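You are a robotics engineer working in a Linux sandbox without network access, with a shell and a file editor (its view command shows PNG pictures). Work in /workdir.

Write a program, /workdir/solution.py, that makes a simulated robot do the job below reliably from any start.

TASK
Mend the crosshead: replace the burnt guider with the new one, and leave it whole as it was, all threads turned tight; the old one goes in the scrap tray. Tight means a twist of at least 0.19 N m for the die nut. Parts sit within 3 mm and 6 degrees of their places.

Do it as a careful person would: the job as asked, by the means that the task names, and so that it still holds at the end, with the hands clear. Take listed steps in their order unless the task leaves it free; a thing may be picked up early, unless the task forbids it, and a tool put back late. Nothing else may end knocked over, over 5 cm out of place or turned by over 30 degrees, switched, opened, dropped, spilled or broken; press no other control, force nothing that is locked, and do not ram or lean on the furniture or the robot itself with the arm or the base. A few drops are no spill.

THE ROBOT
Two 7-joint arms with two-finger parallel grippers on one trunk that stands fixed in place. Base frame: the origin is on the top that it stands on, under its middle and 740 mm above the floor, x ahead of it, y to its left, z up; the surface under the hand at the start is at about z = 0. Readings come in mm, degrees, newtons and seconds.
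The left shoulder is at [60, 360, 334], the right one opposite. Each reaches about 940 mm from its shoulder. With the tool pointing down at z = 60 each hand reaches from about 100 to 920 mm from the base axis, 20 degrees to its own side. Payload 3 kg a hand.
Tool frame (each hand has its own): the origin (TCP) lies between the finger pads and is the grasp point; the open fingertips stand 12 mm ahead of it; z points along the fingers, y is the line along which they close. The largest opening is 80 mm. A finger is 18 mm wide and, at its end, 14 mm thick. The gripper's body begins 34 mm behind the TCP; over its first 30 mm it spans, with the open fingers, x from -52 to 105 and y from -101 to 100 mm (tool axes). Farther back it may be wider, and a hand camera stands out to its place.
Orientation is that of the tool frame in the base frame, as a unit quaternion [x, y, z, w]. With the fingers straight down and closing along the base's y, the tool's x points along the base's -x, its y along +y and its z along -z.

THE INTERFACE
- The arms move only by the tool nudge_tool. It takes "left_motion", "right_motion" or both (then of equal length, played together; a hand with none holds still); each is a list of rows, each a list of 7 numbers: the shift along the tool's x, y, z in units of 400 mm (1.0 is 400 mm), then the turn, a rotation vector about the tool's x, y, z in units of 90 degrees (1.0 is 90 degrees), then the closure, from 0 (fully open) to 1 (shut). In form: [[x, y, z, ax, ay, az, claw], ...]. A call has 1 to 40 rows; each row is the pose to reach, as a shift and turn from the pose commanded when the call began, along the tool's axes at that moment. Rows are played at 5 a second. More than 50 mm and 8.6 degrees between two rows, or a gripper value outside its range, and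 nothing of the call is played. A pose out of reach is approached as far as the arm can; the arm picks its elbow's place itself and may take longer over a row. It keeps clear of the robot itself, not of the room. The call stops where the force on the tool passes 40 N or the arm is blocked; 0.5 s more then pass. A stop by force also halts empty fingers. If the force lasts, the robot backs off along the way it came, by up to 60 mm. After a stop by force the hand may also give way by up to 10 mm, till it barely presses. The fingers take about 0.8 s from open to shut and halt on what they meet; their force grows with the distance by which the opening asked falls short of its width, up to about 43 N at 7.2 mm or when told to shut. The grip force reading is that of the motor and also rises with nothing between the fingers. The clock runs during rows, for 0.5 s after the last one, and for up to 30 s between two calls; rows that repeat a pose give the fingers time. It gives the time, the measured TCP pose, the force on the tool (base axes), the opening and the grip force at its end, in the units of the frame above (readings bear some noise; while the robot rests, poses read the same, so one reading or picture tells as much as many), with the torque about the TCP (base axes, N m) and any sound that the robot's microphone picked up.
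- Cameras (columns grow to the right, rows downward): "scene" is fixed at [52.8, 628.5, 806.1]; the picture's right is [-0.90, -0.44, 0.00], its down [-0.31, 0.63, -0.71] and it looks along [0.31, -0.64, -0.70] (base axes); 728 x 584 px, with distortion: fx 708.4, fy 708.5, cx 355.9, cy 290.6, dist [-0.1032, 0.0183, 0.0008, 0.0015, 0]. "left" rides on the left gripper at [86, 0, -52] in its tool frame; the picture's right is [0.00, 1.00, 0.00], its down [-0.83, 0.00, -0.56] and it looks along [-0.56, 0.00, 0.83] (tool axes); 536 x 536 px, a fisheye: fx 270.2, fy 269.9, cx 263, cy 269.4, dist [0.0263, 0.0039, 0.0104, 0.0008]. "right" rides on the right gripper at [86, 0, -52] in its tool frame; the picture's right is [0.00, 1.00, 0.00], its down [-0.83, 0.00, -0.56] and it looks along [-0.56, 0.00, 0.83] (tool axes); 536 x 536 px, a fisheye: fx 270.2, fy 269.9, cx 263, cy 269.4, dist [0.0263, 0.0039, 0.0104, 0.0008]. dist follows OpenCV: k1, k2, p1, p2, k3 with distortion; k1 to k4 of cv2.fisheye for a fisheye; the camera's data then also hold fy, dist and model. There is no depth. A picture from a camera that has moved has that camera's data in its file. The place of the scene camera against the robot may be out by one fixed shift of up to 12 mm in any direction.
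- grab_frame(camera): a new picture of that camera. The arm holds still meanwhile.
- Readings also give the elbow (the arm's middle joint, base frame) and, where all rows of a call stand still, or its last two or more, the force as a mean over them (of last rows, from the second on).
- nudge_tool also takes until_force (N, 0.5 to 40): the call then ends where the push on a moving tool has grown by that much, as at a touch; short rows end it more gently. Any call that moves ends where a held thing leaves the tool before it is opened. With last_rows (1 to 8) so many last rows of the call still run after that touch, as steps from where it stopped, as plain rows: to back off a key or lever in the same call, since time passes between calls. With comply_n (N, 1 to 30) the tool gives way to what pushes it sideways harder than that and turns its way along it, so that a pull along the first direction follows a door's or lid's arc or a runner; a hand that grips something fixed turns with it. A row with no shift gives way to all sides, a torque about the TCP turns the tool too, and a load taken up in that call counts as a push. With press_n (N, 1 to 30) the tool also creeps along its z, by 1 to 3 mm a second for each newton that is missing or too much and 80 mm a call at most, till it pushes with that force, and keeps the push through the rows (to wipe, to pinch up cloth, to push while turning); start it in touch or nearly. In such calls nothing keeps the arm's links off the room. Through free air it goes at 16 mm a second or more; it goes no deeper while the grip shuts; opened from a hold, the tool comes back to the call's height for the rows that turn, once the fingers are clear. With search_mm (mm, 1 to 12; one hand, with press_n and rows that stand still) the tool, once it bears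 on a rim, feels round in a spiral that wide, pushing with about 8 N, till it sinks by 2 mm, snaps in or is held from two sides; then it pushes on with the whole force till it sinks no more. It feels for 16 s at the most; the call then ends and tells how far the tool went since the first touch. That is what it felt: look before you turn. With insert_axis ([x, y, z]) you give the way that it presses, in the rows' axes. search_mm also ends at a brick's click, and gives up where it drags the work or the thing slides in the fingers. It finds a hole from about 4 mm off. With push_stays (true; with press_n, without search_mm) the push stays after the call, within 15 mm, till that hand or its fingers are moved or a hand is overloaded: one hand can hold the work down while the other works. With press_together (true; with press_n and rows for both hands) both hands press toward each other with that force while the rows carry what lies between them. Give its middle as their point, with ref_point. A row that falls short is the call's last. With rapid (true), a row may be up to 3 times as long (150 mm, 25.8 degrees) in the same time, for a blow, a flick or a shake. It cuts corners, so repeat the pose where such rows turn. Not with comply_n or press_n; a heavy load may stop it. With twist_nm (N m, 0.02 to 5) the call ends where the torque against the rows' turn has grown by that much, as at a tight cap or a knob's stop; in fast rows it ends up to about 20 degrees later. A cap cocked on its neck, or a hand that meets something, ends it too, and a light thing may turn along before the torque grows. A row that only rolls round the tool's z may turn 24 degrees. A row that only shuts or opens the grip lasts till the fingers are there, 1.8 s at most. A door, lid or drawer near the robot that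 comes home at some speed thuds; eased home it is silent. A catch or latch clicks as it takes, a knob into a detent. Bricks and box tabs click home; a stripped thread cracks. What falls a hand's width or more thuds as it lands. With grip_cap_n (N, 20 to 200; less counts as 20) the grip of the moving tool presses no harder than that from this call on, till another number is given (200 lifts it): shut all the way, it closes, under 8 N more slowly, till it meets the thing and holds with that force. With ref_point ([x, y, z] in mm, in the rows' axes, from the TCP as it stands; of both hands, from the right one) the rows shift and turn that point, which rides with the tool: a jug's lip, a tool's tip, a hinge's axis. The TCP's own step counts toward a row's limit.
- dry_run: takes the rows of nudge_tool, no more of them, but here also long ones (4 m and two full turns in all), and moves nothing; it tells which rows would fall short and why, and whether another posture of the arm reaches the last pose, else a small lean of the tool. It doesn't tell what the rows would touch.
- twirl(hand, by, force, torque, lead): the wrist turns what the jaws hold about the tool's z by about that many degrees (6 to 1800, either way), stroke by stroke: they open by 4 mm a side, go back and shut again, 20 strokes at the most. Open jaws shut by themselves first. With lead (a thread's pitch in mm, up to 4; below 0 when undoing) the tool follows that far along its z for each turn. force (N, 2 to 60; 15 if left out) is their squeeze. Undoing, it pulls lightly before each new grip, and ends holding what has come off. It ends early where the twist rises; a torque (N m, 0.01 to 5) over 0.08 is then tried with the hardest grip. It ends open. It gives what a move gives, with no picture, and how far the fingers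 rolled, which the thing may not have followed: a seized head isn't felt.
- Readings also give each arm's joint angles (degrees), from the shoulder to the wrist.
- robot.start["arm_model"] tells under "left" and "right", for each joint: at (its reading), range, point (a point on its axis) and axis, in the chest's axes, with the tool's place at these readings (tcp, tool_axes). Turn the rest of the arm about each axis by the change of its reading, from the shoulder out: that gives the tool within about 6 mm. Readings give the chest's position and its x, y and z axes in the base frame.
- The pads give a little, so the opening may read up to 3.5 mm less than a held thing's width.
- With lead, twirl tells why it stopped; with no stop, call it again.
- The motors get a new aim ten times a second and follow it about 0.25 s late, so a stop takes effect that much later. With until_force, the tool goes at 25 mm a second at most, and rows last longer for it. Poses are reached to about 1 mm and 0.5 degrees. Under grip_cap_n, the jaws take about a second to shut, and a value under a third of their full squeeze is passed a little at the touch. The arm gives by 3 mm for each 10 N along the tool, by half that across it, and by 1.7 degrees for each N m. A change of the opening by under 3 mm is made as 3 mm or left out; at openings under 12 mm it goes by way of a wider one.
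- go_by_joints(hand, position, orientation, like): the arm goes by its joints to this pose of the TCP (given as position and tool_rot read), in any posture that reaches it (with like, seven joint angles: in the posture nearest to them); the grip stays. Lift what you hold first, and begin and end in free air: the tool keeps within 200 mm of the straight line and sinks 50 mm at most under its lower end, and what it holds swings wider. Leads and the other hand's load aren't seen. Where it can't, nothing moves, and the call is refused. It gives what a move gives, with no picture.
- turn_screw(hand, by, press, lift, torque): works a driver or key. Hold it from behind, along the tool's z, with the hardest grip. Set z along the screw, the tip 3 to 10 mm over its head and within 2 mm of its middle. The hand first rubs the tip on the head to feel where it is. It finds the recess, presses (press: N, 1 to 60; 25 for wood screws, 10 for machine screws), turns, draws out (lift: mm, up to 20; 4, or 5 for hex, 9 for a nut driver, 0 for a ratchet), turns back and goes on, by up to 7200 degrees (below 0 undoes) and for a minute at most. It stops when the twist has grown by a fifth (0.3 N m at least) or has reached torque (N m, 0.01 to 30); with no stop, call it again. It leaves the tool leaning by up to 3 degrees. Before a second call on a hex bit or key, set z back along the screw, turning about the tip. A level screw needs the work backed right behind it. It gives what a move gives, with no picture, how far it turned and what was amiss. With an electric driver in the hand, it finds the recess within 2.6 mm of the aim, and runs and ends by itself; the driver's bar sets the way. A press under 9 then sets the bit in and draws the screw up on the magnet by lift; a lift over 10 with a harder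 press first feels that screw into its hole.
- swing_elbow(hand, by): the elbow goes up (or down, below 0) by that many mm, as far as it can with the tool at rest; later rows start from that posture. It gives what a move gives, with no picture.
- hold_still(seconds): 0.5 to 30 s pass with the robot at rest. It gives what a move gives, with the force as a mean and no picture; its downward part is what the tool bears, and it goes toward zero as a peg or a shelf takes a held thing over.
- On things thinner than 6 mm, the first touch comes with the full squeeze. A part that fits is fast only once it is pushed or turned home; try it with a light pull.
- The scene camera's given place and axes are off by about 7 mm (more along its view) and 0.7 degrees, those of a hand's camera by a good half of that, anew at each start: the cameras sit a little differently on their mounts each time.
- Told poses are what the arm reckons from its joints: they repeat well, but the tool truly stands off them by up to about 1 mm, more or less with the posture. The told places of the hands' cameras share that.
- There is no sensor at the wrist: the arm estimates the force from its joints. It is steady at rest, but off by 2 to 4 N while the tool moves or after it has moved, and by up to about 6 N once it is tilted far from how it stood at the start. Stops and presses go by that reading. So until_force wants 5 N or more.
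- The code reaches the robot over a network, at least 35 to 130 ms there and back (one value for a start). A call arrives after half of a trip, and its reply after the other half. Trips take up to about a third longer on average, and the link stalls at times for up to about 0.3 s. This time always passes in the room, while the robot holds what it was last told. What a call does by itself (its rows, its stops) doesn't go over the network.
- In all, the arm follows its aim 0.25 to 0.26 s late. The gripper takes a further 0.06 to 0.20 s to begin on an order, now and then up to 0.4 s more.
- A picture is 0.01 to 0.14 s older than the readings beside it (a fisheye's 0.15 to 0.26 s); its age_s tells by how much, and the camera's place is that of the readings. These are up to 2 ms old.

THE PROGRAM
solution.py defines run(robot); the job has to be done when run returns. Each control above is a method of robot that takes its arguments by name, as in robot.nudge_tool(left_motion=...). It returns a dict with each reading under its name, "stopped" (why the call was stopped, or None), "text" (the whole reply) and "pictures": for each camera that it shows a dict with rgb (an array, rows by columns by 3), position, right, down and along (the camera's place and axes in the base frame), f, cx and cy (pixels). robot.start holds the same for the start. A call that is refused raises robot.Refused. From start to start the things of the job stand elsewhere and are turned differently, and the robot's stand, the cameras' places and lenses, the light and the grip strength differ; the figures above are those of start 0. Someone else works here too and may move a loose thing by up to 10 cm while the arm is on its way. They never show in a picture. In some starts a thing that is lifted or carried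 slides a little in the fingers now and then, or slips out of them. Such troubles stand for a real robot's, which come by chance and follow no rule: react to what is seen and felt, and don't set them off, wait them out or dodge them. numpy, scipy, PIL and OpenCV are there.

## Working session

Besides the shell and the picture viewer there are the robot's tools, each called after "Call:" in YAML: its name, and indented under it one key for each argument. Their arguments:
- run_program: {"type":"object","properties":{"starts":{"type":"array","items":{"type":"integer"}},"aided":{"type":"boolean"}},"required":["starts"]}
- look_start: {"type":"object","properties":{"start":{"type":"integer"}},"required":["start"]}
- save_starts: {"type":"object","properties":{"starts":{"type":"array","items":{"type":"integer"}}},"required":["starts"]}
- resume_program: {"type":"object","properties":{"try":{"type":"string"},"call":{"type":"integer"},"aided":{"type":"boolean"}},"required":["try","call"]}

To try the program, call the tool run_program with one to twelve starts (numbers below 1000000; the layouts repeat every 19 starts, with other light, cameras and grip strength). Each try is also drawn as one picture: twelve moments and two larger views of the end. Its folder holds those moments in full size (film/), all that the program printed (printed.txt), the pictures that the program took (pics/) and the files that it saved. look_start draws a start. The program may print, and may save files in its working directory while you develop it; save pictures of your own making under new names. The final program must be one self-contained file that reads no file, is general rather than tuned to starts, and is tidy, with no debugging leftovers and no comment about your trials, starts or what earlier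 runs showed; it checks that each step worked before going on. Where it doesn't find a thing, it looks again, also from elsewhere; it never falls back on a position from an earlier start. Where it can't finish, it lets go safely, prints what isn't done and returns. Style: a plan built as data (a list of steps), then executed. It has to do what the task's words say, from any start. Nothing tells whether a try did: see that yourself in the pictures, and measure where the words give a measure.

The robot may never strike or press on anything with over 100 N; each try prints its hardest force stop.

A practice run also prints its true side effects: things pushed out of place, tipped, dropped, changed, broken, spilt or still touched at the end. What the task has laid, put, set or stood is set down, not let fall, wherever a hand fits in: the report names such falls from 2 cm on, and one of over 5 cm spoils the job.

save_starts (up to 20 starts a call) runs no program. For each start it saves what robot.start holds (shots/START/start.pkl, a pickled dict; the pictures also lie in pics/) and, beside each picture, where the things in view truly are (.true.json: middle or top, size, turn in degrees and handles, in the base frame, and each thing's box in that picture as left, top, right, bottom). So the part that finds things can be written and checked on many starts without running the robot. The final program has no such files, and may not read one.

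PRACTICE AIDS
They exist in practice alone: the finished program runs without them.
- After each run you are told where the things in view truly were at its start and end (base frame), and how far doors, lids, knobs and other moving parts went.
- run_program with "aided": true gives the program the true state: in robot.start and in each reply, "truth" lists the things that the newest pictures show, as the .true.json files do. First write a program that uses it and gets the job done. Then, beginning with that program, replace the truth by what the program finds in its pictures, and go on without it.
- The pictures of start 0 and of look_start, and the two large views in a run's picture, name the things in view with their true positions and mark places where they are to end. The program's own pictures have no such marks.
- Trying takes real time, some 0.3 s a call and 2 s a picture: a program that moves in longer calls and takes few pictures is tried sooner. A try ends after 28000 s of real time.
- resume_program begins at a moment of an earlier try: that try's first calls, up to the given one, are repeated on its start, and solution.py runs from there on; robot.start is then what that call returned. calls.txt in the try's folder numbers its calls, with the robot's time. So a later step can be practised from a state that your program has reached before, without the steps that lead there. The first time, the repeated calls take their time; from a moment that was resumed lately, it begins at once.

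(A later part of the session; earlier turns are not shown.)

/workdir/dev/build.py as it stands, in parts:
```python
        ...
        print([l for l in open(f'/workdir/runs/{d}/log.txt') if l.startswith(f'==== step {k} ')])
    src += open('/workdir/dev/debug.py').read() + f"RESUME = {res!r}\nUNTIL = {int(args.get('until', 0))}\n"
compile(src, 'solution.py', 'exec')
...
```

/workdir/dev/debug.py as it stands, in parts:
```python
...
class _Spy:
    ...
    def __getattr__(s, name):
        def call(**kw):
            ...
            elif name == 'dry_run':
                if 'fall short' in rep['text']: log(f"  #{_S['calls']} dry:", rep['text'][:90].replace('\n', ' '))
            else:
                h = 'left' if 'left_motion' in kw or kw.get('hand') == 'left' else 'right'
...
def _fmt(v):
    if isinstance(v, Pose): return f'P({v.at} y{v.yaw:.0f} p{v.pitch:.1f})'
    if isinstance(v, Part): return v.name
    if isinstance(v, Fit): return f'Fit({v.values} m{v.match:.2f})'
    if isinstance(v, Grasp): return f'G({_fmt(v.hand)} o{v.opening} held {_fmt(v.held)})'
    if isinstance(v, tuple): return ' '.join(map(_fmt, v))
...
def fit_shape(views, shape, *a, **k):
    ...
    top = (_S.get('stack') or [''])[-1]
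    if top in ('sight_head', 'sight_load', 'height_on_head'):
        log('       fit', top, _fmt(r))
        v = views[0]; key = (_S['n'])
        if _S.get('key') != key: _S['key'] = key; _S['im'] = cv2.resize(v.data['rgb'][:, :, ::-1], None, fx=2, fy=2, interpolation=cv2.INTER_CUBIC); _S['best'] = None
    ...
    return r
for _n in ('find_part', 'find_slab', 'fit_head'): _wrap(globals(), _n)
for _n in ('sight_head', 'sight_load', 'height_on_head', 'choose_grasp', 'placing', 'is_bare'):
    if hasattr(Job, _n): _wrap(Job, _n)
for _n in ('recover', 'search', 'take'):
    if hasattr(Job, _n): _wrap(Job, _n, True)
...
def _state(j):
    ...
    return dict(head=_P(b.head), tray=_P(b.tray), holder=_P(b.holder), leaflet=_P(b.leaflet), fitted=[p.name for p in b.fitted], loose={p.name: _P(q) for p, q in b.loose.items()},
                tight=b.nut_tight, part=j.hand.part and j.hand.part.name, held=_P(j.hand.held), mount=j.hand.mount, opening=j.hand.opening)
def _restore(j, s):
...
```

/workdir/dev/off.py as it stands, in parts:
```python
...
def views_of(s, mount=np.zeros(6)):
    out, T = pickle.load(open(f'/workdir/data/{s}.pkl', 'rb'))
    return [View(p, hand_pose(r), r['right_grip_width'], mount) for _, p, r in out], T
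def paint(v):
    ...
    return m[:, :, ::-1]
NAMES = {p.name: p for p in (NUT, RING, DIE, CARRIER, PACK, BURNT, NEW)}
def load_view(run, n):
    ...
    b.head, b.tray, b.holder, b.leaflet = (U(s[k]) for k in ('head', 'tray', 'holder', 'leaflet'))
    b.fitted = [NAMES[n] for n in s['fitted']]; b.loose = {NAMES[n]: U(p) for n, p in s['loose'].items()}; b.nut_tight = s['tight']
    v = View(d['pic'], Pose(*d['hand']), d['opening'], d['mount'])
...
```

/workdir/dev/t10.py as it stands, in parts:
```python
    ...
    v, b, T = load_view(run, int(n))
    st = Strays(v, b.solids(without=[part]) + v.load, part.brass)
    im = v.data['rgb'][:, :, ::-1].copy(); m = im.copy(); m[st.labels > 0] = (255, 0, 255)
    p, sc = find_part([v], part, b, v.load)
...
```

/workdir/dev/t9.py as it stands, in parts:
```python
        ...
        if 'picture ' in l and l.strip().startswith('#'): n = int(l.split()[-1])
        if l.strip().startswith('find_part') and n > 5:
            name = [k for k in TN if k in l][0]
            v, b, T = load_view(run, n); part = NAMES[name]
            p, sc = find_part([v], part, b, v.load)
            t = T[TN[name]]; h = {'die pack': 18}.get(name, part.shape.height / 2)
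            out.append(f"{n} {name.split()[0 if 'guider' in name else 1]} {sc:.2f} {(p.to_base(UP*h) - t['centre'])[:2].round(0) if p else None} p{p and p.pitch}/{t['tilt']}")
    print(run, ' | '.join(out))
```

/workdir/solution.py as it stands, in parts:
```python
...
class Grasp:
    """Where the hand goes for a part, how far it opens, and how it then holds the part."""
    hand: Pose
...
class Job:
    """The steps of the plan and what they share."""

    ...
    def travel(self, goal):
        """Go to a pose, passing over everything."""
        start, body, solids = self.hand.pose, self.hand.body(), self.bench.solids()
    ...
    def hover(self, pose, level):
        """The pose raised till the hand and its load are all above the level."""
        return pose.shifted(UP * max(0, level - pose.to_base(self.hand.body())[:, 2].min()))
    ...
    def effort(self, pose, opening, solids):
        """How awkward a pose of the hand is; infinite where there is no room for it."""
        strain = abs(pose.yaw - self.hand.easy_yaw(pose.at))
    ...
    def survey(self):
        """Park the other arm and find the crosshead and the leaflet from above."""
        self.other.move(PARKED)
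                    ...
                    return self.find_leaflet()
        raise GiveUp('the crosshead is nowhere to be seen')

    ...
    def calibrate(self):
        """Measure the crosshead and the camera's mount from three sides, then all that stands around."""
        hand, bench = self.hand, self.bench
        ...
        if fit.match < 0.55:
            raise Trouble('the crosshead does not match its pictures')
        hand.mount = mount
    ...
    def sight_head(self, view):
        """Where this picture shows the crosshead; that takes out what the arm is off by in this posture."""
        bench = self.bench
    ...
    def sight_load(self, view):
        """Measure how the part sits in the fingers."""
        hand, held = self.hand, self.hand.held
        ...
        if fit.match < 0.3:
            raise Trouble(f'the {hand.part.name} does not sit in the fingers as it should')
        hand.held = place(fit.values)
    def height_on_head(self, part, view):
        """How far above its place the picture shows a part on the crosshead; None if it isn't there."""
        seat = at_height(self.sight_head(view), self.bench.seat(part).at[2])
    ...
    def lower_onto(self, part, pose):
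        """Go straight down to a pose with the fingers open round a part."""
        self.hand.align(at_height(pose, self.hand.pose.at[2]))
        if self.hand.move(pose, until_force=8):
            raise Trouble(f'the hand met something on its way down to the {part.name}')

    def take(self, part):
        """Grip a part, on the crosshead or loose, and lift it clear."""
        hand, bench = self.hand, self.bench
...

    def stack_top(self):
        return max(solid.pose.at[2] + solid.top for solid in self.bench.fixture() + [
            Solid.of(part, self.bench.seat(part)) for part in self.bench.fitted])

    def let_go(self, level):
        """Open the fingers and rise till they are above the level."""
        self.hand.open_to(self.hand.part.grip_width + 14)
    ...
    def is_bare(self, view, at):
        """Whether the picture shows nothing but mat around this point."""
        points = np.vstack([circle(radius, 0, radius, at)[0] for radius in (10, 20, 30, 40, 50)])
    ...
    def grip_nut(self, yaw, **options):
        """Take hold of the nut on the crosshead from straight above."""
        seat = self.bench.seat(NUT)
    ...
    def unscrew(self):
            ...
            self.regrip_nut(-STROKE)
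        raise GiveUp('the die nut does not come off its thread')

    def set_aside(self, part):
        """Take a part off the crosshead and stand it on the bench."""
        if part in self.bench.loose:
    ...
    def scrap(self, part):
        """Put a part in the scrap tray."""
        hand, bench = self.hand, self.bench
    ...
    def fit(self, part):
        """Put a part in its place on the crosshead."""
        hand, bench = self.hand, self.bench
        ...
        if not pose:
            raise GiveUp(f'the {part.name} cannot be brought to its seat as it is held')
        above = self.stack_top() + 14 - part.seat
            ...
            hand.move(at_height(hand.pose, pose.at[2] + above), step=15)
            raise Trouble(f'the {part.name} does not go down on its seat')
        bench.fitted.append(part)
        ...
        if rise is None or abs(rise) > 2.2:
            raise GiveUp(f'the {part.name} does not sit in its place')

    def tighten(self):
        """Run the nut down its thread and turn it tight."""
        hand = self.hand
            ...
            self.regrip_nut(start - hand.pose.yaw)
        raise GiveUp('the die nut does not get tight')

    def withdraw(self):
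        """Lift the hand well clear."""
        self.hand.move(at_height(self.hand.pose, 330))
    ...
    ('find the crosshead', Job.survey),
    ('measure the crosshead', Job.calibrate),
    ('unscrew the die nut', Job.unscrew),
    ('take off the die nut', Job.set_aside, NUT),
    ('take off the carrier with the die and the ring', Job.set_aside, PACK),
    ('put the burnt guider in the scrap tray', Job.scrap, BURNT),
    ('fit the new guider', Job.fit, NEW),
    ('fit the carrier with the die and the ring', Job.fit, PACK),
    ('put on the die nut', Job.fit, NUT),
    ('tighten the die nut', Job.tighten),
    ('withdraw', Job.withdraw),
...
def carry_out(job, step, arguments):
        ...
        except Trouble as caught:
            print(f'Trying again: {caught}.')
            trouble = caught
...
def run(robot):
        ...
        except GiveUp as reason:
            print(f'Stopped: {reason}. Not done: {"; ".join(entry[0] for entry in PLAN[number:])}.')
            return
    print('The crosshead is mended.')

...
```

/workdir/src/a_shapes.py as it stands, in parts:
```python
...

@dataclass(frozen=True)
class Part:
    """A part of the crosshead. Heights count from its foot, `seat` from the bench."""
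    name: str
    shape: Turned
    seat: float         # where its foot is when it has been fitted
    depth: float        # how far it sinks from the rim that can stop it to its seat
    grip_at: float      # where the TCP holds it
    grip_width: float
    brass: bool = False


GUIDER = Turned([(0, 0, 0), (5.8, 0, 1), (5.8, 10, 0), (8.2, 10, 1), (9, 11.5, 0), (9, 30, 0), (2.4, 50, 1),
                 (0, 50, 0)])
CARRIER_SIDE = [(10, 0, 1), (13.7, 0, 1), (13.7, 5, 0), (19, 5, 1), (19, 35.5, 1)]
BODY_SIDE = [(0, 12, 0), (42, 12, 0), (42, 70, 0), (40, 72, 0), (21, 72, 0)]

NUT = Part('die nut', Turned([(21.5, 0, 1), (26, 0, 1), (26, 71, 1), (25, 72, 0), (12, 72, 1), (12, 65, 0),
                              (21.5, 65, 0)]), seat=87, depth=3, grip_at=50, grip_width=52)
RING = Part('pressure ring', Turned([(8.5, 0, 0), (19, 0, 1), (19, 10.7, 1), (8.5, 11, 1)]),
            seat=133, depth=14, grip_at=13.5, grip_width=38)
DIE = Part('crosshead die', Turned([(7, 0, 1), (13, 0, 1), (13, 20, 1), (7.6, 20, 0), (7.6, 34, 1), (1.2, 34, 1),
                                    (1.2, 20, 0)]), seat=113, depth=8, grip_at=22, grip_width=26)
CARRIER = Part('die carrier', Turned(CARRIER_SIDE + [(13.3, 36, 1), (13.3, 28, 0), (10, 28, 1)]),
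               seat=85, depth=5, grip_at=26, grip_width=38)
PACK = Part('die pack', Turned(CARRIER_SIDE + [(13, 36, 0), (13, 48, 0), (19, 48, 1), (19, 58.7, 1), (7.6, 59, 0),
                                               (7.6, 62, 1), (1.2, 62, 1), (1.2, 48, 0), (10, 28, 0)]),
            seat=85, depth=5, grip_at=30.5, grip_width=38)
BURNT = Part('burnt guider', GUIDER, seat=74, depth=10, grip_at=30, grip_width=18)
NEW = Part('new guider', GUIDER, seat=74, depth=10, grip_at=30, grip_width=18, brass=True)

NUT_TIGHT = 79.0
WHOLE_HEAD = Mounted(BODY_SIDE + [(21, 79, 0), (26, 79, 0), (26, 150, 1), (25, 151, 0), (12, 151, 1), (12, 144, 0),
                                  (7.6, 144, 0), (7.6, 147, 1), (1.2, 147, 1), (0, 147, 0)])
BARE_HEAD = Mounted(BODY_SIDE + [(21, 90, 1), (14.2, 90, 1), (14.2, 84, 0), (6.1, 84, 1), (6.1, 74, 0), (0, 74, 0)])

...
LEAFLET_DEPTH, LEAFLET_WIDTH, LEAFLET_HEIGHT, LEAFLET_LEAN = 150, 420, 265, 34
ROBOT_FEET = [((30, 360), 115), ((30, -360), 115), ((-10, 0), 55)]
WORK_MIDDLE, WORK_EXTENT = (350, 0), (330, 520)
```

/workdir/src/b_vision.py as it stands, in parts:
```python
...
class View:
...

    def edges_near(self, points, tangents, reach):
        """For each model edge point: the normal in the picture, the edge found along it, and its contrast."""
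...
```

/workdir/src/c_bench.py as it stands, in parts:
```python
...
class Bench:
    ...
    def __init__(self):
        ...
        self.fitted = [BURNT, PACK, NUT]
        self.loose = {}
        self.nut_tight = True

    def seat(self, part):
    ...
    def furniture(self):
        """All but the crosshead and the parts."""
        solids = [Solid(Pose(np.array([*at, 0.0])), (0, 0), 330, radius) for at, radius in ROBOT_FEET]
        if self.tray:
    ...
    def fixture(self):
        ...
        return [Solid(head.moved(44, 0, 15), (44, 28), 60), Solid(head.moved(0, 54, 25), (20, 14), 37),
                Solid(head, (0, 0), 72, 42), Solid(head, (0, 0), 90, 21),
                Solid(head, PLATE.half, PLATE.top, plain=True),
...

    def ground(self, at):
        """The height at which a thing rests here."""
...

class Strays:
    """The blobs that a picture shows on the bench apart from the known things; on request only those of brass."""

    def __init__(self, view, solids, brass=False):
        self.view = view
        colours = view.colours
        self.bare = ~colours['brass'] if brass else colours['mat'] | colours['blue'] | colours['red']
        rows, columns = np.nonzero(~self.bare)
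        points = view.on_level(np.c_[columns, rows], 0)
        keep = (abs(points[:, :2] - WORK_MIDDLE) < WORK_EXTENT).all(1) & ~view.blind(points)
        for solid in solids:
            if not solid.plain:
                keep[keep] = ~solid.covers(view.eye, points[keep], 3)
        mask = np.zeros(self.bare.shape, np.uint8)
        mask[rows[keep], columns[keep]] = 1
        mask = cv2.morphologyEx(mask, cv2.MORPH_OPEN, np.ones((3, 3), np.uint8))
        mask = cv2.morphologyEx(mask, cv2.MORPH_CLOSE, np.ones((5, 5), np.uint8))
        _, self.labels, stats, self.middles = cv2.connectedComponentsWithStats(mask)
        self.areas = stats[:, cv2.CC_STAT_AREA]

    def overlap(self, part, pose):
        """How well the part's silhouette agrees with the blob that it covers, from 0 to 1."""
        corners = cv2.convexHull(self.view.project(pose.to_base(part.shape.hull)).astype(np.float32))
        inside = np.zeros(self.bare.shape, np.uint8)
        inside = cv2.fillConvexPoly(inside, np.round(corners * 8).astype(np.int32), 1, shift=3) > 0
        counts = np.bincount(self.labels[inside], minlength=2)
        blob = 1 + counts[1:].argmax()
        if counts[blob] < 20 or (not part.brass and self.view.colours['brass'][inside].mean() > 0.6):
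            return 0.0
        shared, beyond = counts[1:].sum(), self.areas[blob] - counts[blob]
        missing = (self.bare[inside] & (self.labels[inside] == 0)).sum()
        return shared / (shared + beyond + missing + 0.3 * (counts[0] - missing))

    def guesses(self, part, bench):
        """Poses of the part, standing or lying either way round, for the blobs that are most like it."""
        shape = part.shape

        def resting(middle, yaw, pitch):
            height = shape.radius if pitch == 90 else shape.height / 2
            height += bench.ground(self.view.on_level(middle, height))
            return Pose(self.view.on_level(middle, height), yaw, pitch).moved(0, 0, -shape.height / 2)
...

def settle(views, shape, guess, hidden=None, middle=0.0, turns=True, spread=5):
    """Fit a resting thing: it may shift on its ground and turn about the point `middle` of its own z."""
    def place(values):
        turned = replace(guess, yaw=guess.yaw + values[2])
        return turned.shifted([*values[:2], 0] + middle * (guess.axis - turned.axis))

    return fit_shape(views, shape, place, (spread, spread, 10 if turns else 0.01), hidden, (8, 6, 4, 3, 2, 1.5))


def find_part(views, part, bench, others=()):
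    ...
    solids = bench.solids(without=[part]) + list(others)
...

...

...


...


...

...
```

View /workdir/pics/m.png

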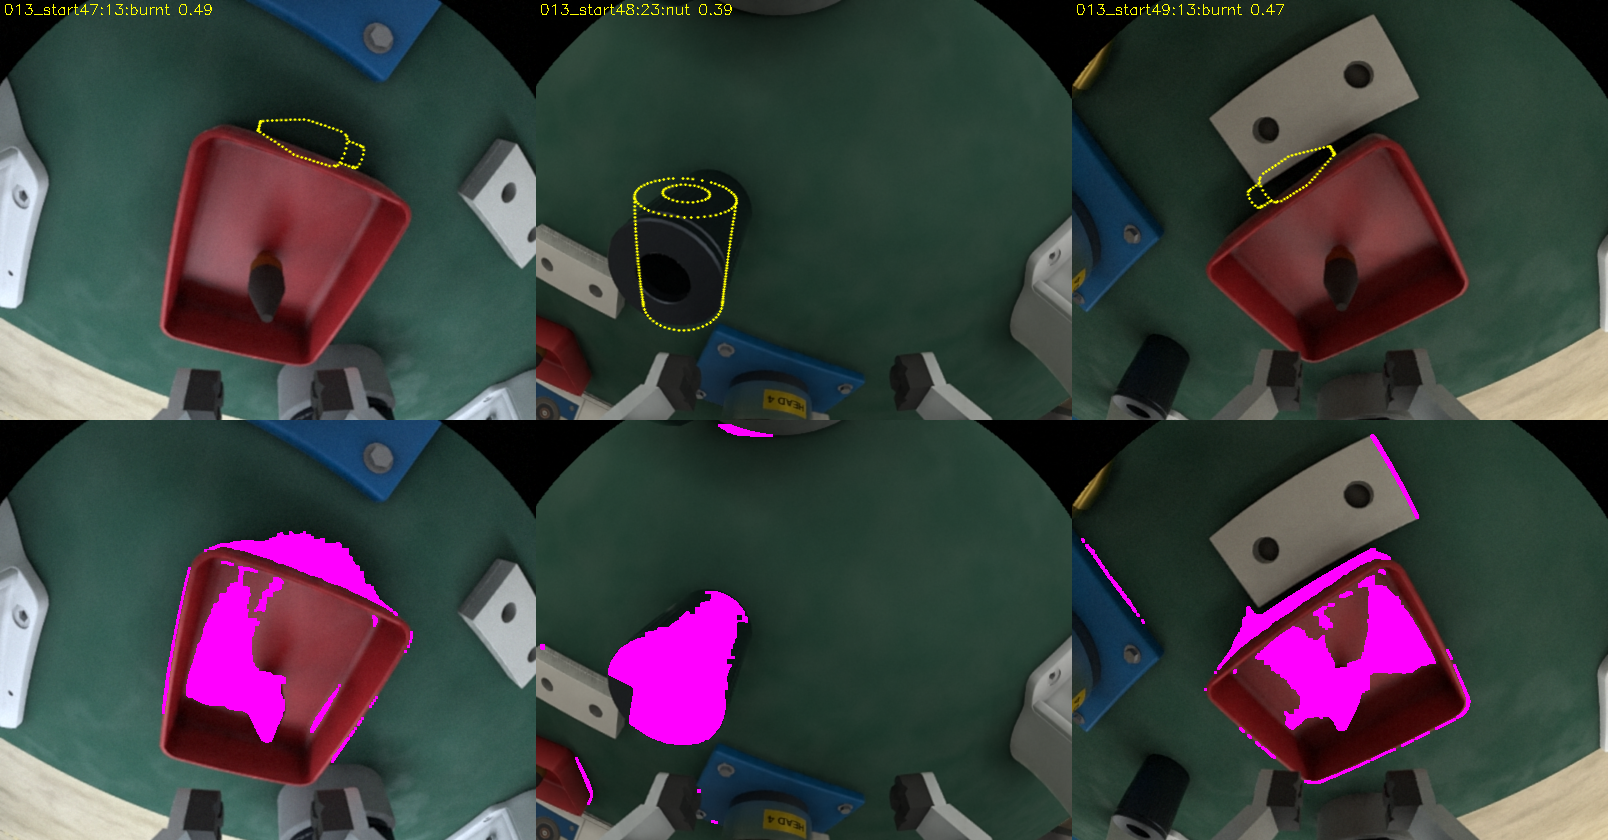

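```bash
cd /workdir && python - <<'E'
p='src/c_bench.py'; s=open(p).read()
a=s.index('class Strays:'); b=s.index('def settle(')
s=s[:a]+'''class Strays:
    """What a picture shows on the bench apart from the known things, as far as it could be this part."""
    SECTORS = 8

    def __init__(self, view, part, solids):
        self.view, self.part, self.hidden = view, part, behind(solids)
        colours = view.colours
        self.bare = ~colours['brass'] if part.brass else colours['mat'] | colours['blue'] | colours['red']
        solid_patches = cv2.morphologyEx((~self.bare).astype(np.uint8), cv2.MORPH_OPEN, np.ones((5, 5), np.uint8))
        seeds = 3 * np.argwhere(cv2.dilate(solid_patches, np.ones((5, 5), np.uint8))[::3, ::3])[:, ::-1]
        points = view.on_level(seeds, 0)
        keep = (abs(points[:, :2] - WORK_MIDDLE) < WORK_EXTENT).all(1) & ~view.blind(points)
        for solid in solids:
            if not solid.plain:
                keep[keep] = ~solid.covers(view.eye, points[keep], 2)
        self.seeds = seeds[keep]

    def fill(self, pose):
        """The share of the part's silhouette that has a colour which the part may have."""
        corners = cv2.convexHull(self.view.project(pose.to_base(self.part.shape.hull)).astype(np.float32))
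        inside = cv2.fillConvexPoly(np.zeros(self.bare.shape, np.uint8), np.round(corners).astype(np.int32), 1) > 0
        if not inside.any() or (self.part is BURNT and self.view.colours['brass'][inside].mean() > 0.6):
            return 0.0
        return 1 - self.bare[inside].mean()

    def guesses(self, bench):
        """Resting poses of the part, each with the share of its outline that meets an edge of the picture."""
        view, shape = self.view, self.part.shape
        edge_maps, rated = view.edge_maps(self.SECTORS), []
        attitudes = [(0, 0), *[(0, 180)] * shape.flat_top, *((yaw, 90) for yaw in range(0, 360, 12))]
        cells = self.seeds // 45 @ [1, 100]
        for cell in np.unique(cells):
            seeds = self.seeds[cells == cell]
            for yaw, pitch in attitudes if len(seeds) > 3 else ():
                height = shape.radius if pitch == 90 else shape.height / 2
                height += bench.ground(view.on_level(seeds.mean(0), height))
                middles = view.on_level(seeds, height)
                pose = Pose(middles.mean(0), yaw, pitch).moved(0, 0, -shape.height / 2)
                points, tangents = (column[::3] for column in shape.edges(pose.to_own(view.eye)))
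                points, shifts = pose.to_base(points), middles - middles.mean(0)
                across, down = (view.project(points + tangents @ pose.axes.T) - view.project(points)).T
                sectors = np.round(np.arctan2(-across, down) / np.pi * self.SECTORS).astype(int) % self.SECTORS
                scores = view.read(edge_maps, points + shifts[:, None])[:, np.arange(len(points)), sectors].mean(1)
                rated.append((scores.max(), pose.shifted(shifts[scores.argmax()])))
        return rated


'''+s[b:]
a=s.index('def find_part('); b=s.index('def find_slab(')
s=s[:a]+'''def find_part(views, part, bench, others=()):
    """The pose of a loose part and how sure that is, from 0 to 1. `others` are solids that the bench doesn't list."""
    solids = bench.solids(without=[part]) + list(others)
    hidden, middle = behind(solids), part.shape.height / 2
    strays = [Strays(view, part, solids) for view in views]

    def judged(guess):
        fit = settle(views, part.shape, guess, hidden, middle, turns=guess.pitch % 180)
        points = fit.pose.to_base(np.outer((0.3, 1, 1.7), UP * middle))
        fills = [blobs.fill(fit.pose) for blobs in strays if (~blobs.view.blind(points) & ~hidden(blobs.view, points)).sum() > 1]
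        return fit.pose, fit.match * min(np.mean(fills or 0) / 0.6, 1)

    found = [judged(bench.loose[part]) if part in bench.loose else (None, 0.0)]
    if found[0][1] < 0.7:
        rated = sorted((entry for blobs in strays for entry in blobs.guesses(bench)), key=lambda entry: -entry[0])
        standing = [pose for _, pose in rated if pose.pitch != 90]
        found += map(judged, standing[:5] + [pose for _, pose in rated if pose.pitch == 90][:10])
    return max(found, key=lambda entry: entry[1])


'''+s[b:]
open(p,'w').write(s)
p='src/b_vision.py'; s=open(p).read()
s=s.replace('''    def edges_near(self''','''    def edge_maps(self, count):
        """For so many directions, how clearly an edge across that direction lies within two pixels, from 0 to 1."""
        across, down = (cv2.Sobel(self.tones, cv2.CV_32F, *order, scale=0.19) for order in ((1, 0), (0, 1)))
        slopes = cv2.merge([np.linalg.norm(across * np.cos(angle) + down * np.sin(angle), axis=2).astype(np.float32)
                            for angle in np.arange(count) * np.pi / count])
        clear = np.minimum(slopes / 0.25, 1) ** 2 * (slopes / (slopes.max(2, keepdims=True) + 1e-6)) ** 4
        return cv2.dilate(clear, np.ones((3, 3), np.uint8))

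    def edges_near(self''')
open(p,'w').write(s)
p='dev/t9.py'; s=open(p).read()
s=s.replace("p, sc = find_part([v], part, b, v.load)","b.loose.pop(part, 0); t0 = time.time(); p, sc = find_part([v], part, b, v.load)").replace("{t['tilt']}\")","{t['tilt']} {time.time()-t0:.1f}s\")").replace("and n > 5","and 5 < n < 24")
open(p,'w').write(s)
E
cd dev && python t9.py 012 013
```

```text
012_start40 13 burnt 0.73 [-1.  1.] p0/0 3.2s | 14 new 0.53 [ 1. 14.] p90/0 2.1s | 17 pack 0.65 [-0.  0.] p0/0 4.2s | 20 nut 0.64 [-0.  0.] p0/0 3.2s
013_start38 13 burnt 0.81 [-1. -1.] p0/0 2.4s | 14 new 0.54 [-1. -1.] p0/0 2.0s
013_start39 17 burnt 0.80 [1. 0.] p0/0 3.1s
013_start41 13 burnt 0.83 [-2.  0.] p0/0 2.8s | 14 new 0.61 [-0.  0.] p0/0 1.9s | 17 pack 0.62 [-1.  0.] p0/0 5.9s | 21 nut 0.74 [-1.  0.] p0/0 3.9s
013_start44 13 burnt 0.83 [-1.  0.] p0/0 2.6s | 14 new 0.65 [ 0. -1.] p0/0 1.9s | 17 pack 0.71 [-2.  0.] p0/0 3.8s | 20 nut 0.71 [-1.  0.] p0/0 2.8s
013_start45 13 burnt 0.88 [1. 1.] p0/0 1.4s | 14 new 0.66 [1. 1.] p0/0 1.0s
013_start47 13 burnt 0.73 [ 0. -0.] p0/0 2.0s | 14 new 0.58 [1. 0.] p0/0 1.1s
013_start48 13 burnt 0.81 [-0.  1.] p0/0 1.6s | 14 new 0.63 [0. 1.] p0/0 1.1s | 17 pack 0.64 [-0.  0.] p0/0 2.3s | 20 nut 0.69 [-0.  0.] p0/0 2.3s | 22 nut 0.82 [-0.  1.] p0/0 3.1s | 23 nut 0.67 [-0.  1.] p0/0 2.3s
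013_start49 13 burnt 0.78 [-0.  0.] p0/0 2.0s | 14 new 0.78 [ 1. -0.] p90/90 1.4s
013_start50 13 burnt 0.86 [-0.  1.] p0/0 2.2s | 14 new 0.75 [-0.  1.] p0/0 1.2s | 16 new 0.00 None pNone/0 0.1s | 17 new 0.76 [0. 1.] p0/0 1.0s | 19 new 0.00 None pNone/0 0.1s | 20 new 0.70 [-0.  1.] p0/0 1.1s | 22 new 0.00 None pNone/0 0.1s | 23 new 0.66 [0. 1.] p0/0 1.1s
013_start53 13 burnt 0.81 [-0.  0.] p0/0 1.5s | 14 new 0.63 [0. 1.] p0/0 1.0s
013_start54 13 burnt 0.82 [-0.  0.] p0/0 1.8s
013_start55 13 burnt 0.82 [-1.  1.] p0/0 2.0s | 14 new 0.67 [-1.  0.] p0/0 1.1s | 17 pack 0.61 [-1.  0.] p0/0 3.1s | 20 nut 0.73 [-1.  0.] p0/0 2.7s
```

```bash
cd /workdir/dev && python - <<'E'
s=open('t10.py').read()
s=s.replace("st = Strays(v, b.solids(without=[part]) + v.load, part.brass)","b.loose.pop(part, 0); st = Strays(v, part, b.solids(without=[part]) + v.load)").replace("m[st.labels > 0] = (255, 0, 255)","m[st.seeds[:, 1], st.seeds[:, 0]] = (255, 0, 255); m[:] = np.maximum(m, (v.edge_maps(8).max(2) * 120).astype(np.uint8)[..., None])")
open('t10.py','w').write(s)
E
python t10.py 012_start40:14:new 013_start38:14:new 013_start55:17:pack
```

```text
(no output)
```

View /workdir/pics/m.png

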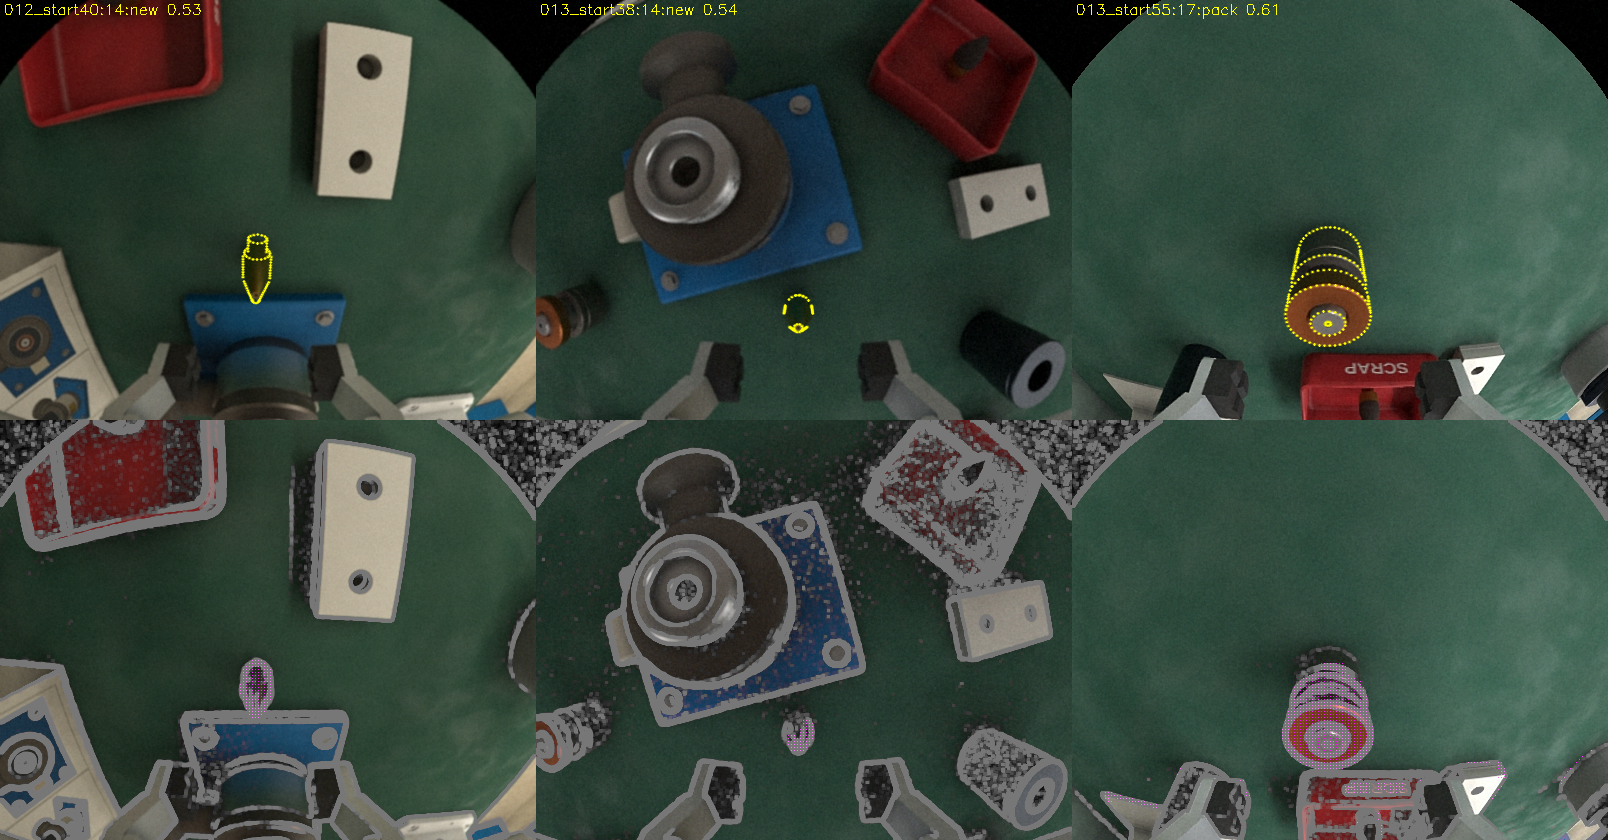

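```bash
cd /workdir && cp -r src dev/src_v1 && python - <<'E'
p='src/a_shapes.py'; s=open(p).read()
a=s.index('@dataclass(frozen=True)\nclass Part'); b=s.index('NUT_TIGHT = ')
s=s[:a]+'''@dataclass(frozen=True)
class Part:
    """A part of the crosshead, or several that are handled as one."""
    name: str
    shape: Turned
    seat: float         # how high over the bench its foot is when it has been fitted
    tips_at: float      # how far above its foot the fingertips end
    grip_width: float
    pieces: tuple = ()
    brass: bool = False


GUIDER = Turned([(0, 0, 0), (5.8, 0, 1), (5.8, 10, 0), (8.2, 10, 1), (9, 11.5, 0), (9, 30, 0), (2.4, 50, 1),
                 (0, 50, 0)])
CARRIER_SIDE = [(10, 0, 1), (13.7, 0, 1), (13.7, 5, 0), (19, 5, 1), (19, 35.5, 1)]
DIE_NECK = [(7.6, 62, 1), (1.2, 62, 1), (1.2, 48, 0), (10, 28, 0)]
BODY_SIDE = [(0, 12, 0), (42, 12, 0), (42, 70, 0), (40, 72, 0), (21, 72, 0)]

NUT = Part('die nut', Turned([(21.5, 0, 1), (26, 0, 1), (26, 71, 1), (25, 72, 0), (12, 72, 1), (12, 65, 0),
                              (21.5, 65, 0)]), seat=87, tips_at=38, grip_width=52)
RING = Part('pressure ring', Turned([(8.5, 0, 0), (19, 0, 1), (19, 10.7, 1), (8.5, 11, 1)]),
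            seat=133, tips_at=1.5, grip_width=38)
DIE = Part('crosshead die', Turned([(7, 0, 1), (13, 0, 1), (13, 20, 1), (7.6, 20, 0), (7.6, 34, 1), (1.2, 34, 1),
                                    (1.2, 20, 0)]), seat=113, tips_at=10.5, grip_width=26)
CARRIER = Part('die carrier', Turned(CARRIER_SIDE + [(13.3, 36, 1), (13.3, 28, 0), (10, 28, 1)]),
               seat=85, tips_at=18.5, grip_width=38)
CORE = Part('carrier with the die', Turned(CARRIER_SIDE + [(13, 36, 1), (13, 48, 1), (7.6, 48, 0)] + DIE_NECK),
            seat=85, tips_at=18.5, grip_width=38, pieces=(CARRIER, DIE))
PACK = Part('die pack', Turned(CARRIER_SIDE + [(13, 36, 0), (13, 48, 0), (19, 48, 1), (19, 58.7, 1), (7.6, 59, 0)]
                               + DIE_NECK), seat=85, tips_at=18.5, grip_width=38, pieces=(CARRIER, DIE, RING))
BURNT = Part('burnt guider', GUIDER, seat=74, tips_at=20, grip_width=18)
NEW = Part('new guider', GUIDER, seat=74, tips_at=20, grip_width=18, brass=True)
REMAINS = {PACK: (PACK, CORE, CARRIER), CORE: (CORE, CARRIER)}      # what a fall may leave of a stack of parts

'''+s[b:]
s=s.replace("ROBOT_FEET = [((30, 360), 115), ((30, -360), 115), ((-10, 0), 55)]",
"ROBOT_FEET = [((30, 360), 115, 30), ((30, -360), 115, 30), ((50, 360), 85, 330), ((50, -360), 85, 330),\n              ((-10, 0), 55, 330)]")
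open(p,'w').write(s)

p='src/c_bench.py'; s=open(p).read()
s=s.replace("(0, 0), 330, radius) for at, radius in ROBOT_FEET]","(0, 0), top, radius) for at, radius, top in ROBOT_FEET]")
s=s.replace("""        self.loose = {}
        self.nut_tight = True
""","""        self.loose = {}         # part: its pose
        self.missing = {}       # part: the point near which it was last
        self.stack = PACK       # the carrier and what is known to sit in it
        self.nut_tight = True

    def unit(self, part):
        \"\"\"What has to be handled in order to move this part.\"\"\"
        return self.stack if part in self.stack.pieces else part
""")
s=s.replace('''    def ground(self, at):''','''    def stack_top(self):
        return max([STUB_TOP] + [self.seat(part).at[2] + part.shape.height for part in self.fitted])

    def ground(self, at):''')
s=s.replace("Solid(head, (0, 0), 90, 21)","Solid(head, (0, 0), STUB_TOP, 21)")
a=s.index('class Strays:'); b=s.index('def find_slab(')
s=s[:a]+'''def settle(views, shape, guess, hidden=None, middle=0.0, turns=True, spread=5):
    """Fit a resting thing: it may shift on its ground and turn about the point `middle` of its own z."""
    def place(values):
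        turned = replace(guess, yaw=guess.yaw + values[2])
        return turned.shifted([*values[:2], 0] + middle * (guess.axis - turned.axis))

    return fit_shape(views, shape, place, (spread, spread, 10 if turns else 0.01), hidden, (8, 6, 4, 3, 2, 1.5))


class Finder:
    """Looks for one loose part in pictures. Its results are a pose and how sure that is, from 0 to 1."""
    SECTORS = 8

    def __init__(self, part, bench, views):
        self.part, self.bench, self.views = part, bench, views
        self.solids = bench.solids(without=[part])
        self.hidden = behind(self.solids)

    def foreign(self, view):
        """The pixels whose colour the part cannot have."""
        colours = view.colours
        return ~colours['brass'] if self.part.brass else colours['mat'] | colours['blue'] | colours['red']

    def seeds(self, view):
        """Every third pixel of the patches that the known things do not account for."""
        square = np.ones((5, 5), np.uint8)
        patches = cv2.dilate(cv2.erode((~self.foreign(view)).astype(np.uint8), square), square, iterations=2)
        seeds = 3 * np.argwhere(patches[::3, ::3])[:, ::-1]
        points = view.on_level(seeds, 0)
        keep = (abs(points[:, :2] - WORK_MIDDLE) < WORK_EXTENT).all(1) & ~view.blind(points)
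        for solid in self.solids:
            if not solid.plain:
                keep[keep] = ~solid.covers(view.eye, points[keep], 2)
        return seeds[keep]

    def guesses(self, view):
        """Resting poses of the part, each with the share of its outline that meets an edge of the picture."""
        shape, edge_maps, all_seeds = self.part.shape, view.edge_maps(self.SECTORS), self.seeds(view)
        attitudes = [(0, 0), *[(0, 180)] * shape.flat_top, *((yaw, 90) for yaw in range(0, 360, 12))]
        cells = all_seeds // 45 @ [1, 100]
        for cell in np.unique(cells):
            seeds = all_seeds[cells == cell]
            for yaw, pitch in attitudes if len(seeds) > 3 else ():
                height = shape.radius if pitch == 90 else shape.height / 2
                height += self.bench.ground(view.on_level(seeds.mean(0), height))
                middles = view.on_level(seeds, height)
                pose = Pose(middles.mean(0), yaw, pitch).moved(0, 0, -shape.height / 2)
                points, tangents = (column[::3] for column in shape.edges(pose.to_own(view.eye)))
                points, shifts = pose.to_base(points), middles - middles.mean(0)
                across, down = (view.project(points + tangents @ pose.axes.T) - view.project(points)).T
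                sectors = np.round(np.arctan2(-across, down) / np.pi * self.SECTORS).astype(int) % self.SECTORS
                scores = view.read(edge_maps, points + shifts[:, None])[:, np.arange(len(points)), sectors].mean(1)
                yield pose.shifted(shifts[scores.argmax()]), scores.max()

    def fill(self, view, pose):
        """The share of the part's silhouette that has a colour which the part may have."""
        corners = cv2.convexHull(view.project(pose.to_base(self.part.shape.hull)).astype(np.float32))
        inside = cv2.fillConvexPoly(np.zeros(view.size[::-1], np.uint8), np.round(corners).astype(np.int32), 1) > 0
        if not inside.any() or (self.part is BURNT and view.colours['brass'][inside].mean() > 0.6):
            return 0.0
        return 1 - self.foreign(view)[inside].mean()

    def near(self, guess):
        middle = self.part.shape.height / 2
        fit = settle(self.views, self.part.shape, guess, self.hidden, middle, turns=guess.pitch % 180)
        spine = fit.pose.to_base(np.outer((0.3, 1, 1.7), UP * middle))
        fills = [self.fill(view, fit.pose) for view in self.views
                 if (~view.blind(spine) & ~self.hidden(view, spine)).sum() > 1]
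        return fit.pose, fit.match * min(np.mean(fills or 0) / 0.6, 1)

    def anywhere(self):
        rated = sorted((entry for view in self.views for entry in self.guesses(view)), key=lambda entry: -entry[1])
        standing, lying = ([pose for pose, _ in rated if (pose.pitch == 90) == lies] for lies in (False, True))
        return max(map(self.near, standing[:6] + lying[:12]), key=lambda entry: entry[1], default=(None, 0.0))


'''+s[b:]
s+='''

def fit_load(view, part, held, firm):
    """Fit a part in the fingers: at the height where it was gripped if firm, else slid or swung in any way."""
    pivot = held.to_own(np.zeros(3))

    def place(values):
        swung = Pose(np.zeros(3), 0, held.pitch + values[3])
        return swung.shifted(values[:3] - swung.to_base(pivot))

    starts = [np.zeros(4)] if firm else grid([0], [0], (7, 0, -7, -14, -21, -28), (0, -18, 18))
    best = max((fit_shape([view], part.shape, lambda values: view.hand.carrying(place(values)),
                          (2, 0.4, 0.15, 3) if firm else (4, 0.4, 12, 10), reaches=(10, 7, 5, 3, 2, 1.5), start=start)
                for start in starts), key=lambda fit: fit.match)
    return replace(best, pose=place(best.values))
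'''
open(p,'w').write(s)
p='src/a_shapes.py'; s=open(p).read()
s=s.replace("NUT_TIGHT = 79.0\n","NUT_TIGHT, STUB_TOP = 79.0, 90.0\n")
open(p,'w').write(s)

p='src/d_hand.py'; s=open(p).read()
a=s.index('HOUSING = '); b=s.index('def between(')
s=s[:a]+'''HOUSING = np.vstack([*(grid((-half, 0, half), np.linspace(-102, 102, 15), [z])
                       for z, half in ((34, 20), (60, 25), (85, 29), (110, 32))),
                     grid((30, 52), (-19, 0, 19), (43, 62, 80)),
                     grid((-113, -95, -76), (-22, 0, 22), (44, 62, 80)), grid([-53], (-10, 10), [75]),
                     grid((-20, 20), [-95], (130, 155)), *(circle(60, z, 12)[0] for z in (110, 155, 200, 250))])
WRIST = np.vstack([circle(radius, z, 8)[0] for radius, z in ((30, -50), (58, 0), (30, 50))])


def fingers(opening):
    """Points on the fingers, in the hand's frame."""
    points = grid((-9, 0, 9), (0, 0.5, 1), (-12, -4, 4, 12, 20, 34))
    points[:, 1] = opening / 2 + points[:, 1] * np.interp(points[:, 2], (0, 20), (15, 27))
    return np.vstack([points, points * [1, -1, 1]])


'''+s[b:]
s=s.replace('''    def body(self):
        """Points on the hand and on what it holds, in the hand's frame."""
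        points = [HOUSING, fingers(max(self.opening, self.sensed('grip_width')))]
        return np.vstack(points + ([self.held.to_base(self.part.shape.hull)] if self.part else []))
''','''    def housing(self, pose):
        """Points on the gripper's body and on the wrist, which juts out toward the elbow, for this pose."""
        toward_elbow = pose.to_own([*self.shoulder, 640.0]) * [1, 1, 0]
        return pose.to_base(np.vstack([HOUSING, WRIST + UP * 200 + 88 * toward_elbow / np.linalg.norm(toward_elbow)]))

    def body(self, pose):
        """Points on the whole hand and on what it holds, for this pose."""
        points = [self.housing(pose), pose.to_base(fingers(max(self.opening, self.sensed('grip_width'))))]
        return np.vstack(points + ([pose.carrying(self.held).to_base(self.part.shape.hull)] if self.part else []))
''')
s=s.replace('''        if self.part and self.sensed('grip_width') < self.part.grip_width - 6:
            raise Dropped(f'the {self.part.name} has left the fingers')
        return self.reading['stopped']
''','''        stopped = self.reading['stopped']
        if self.part and ('left the tool' in (stopped or '') or self.sensed('grip_width') < self.part.grip_width - 6):
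            raise Dropped(f'the {self.part.name} has slipped from the fingers')
        return stopped
''')
open(p,'w').write(s)
E
cat > src/e_job.py <<'E'


# ------------------------------------------------------------------------------------------------- job

PARKED = Pose(np.array([300.0, 560.0, 400.0]))
LOOKOUTS = [Pose(np.array([x, y, 330.0]), yaw, 15.0) for x, y, yaw in
            ((340, -120, 0), (340, 170, 0), (230, 60, 90), (300, 330, 30), (480, -200, 60), (330, -330, 0))]
SAFE_LEVEL = 80         # nothing loose on the bench is as tall as this
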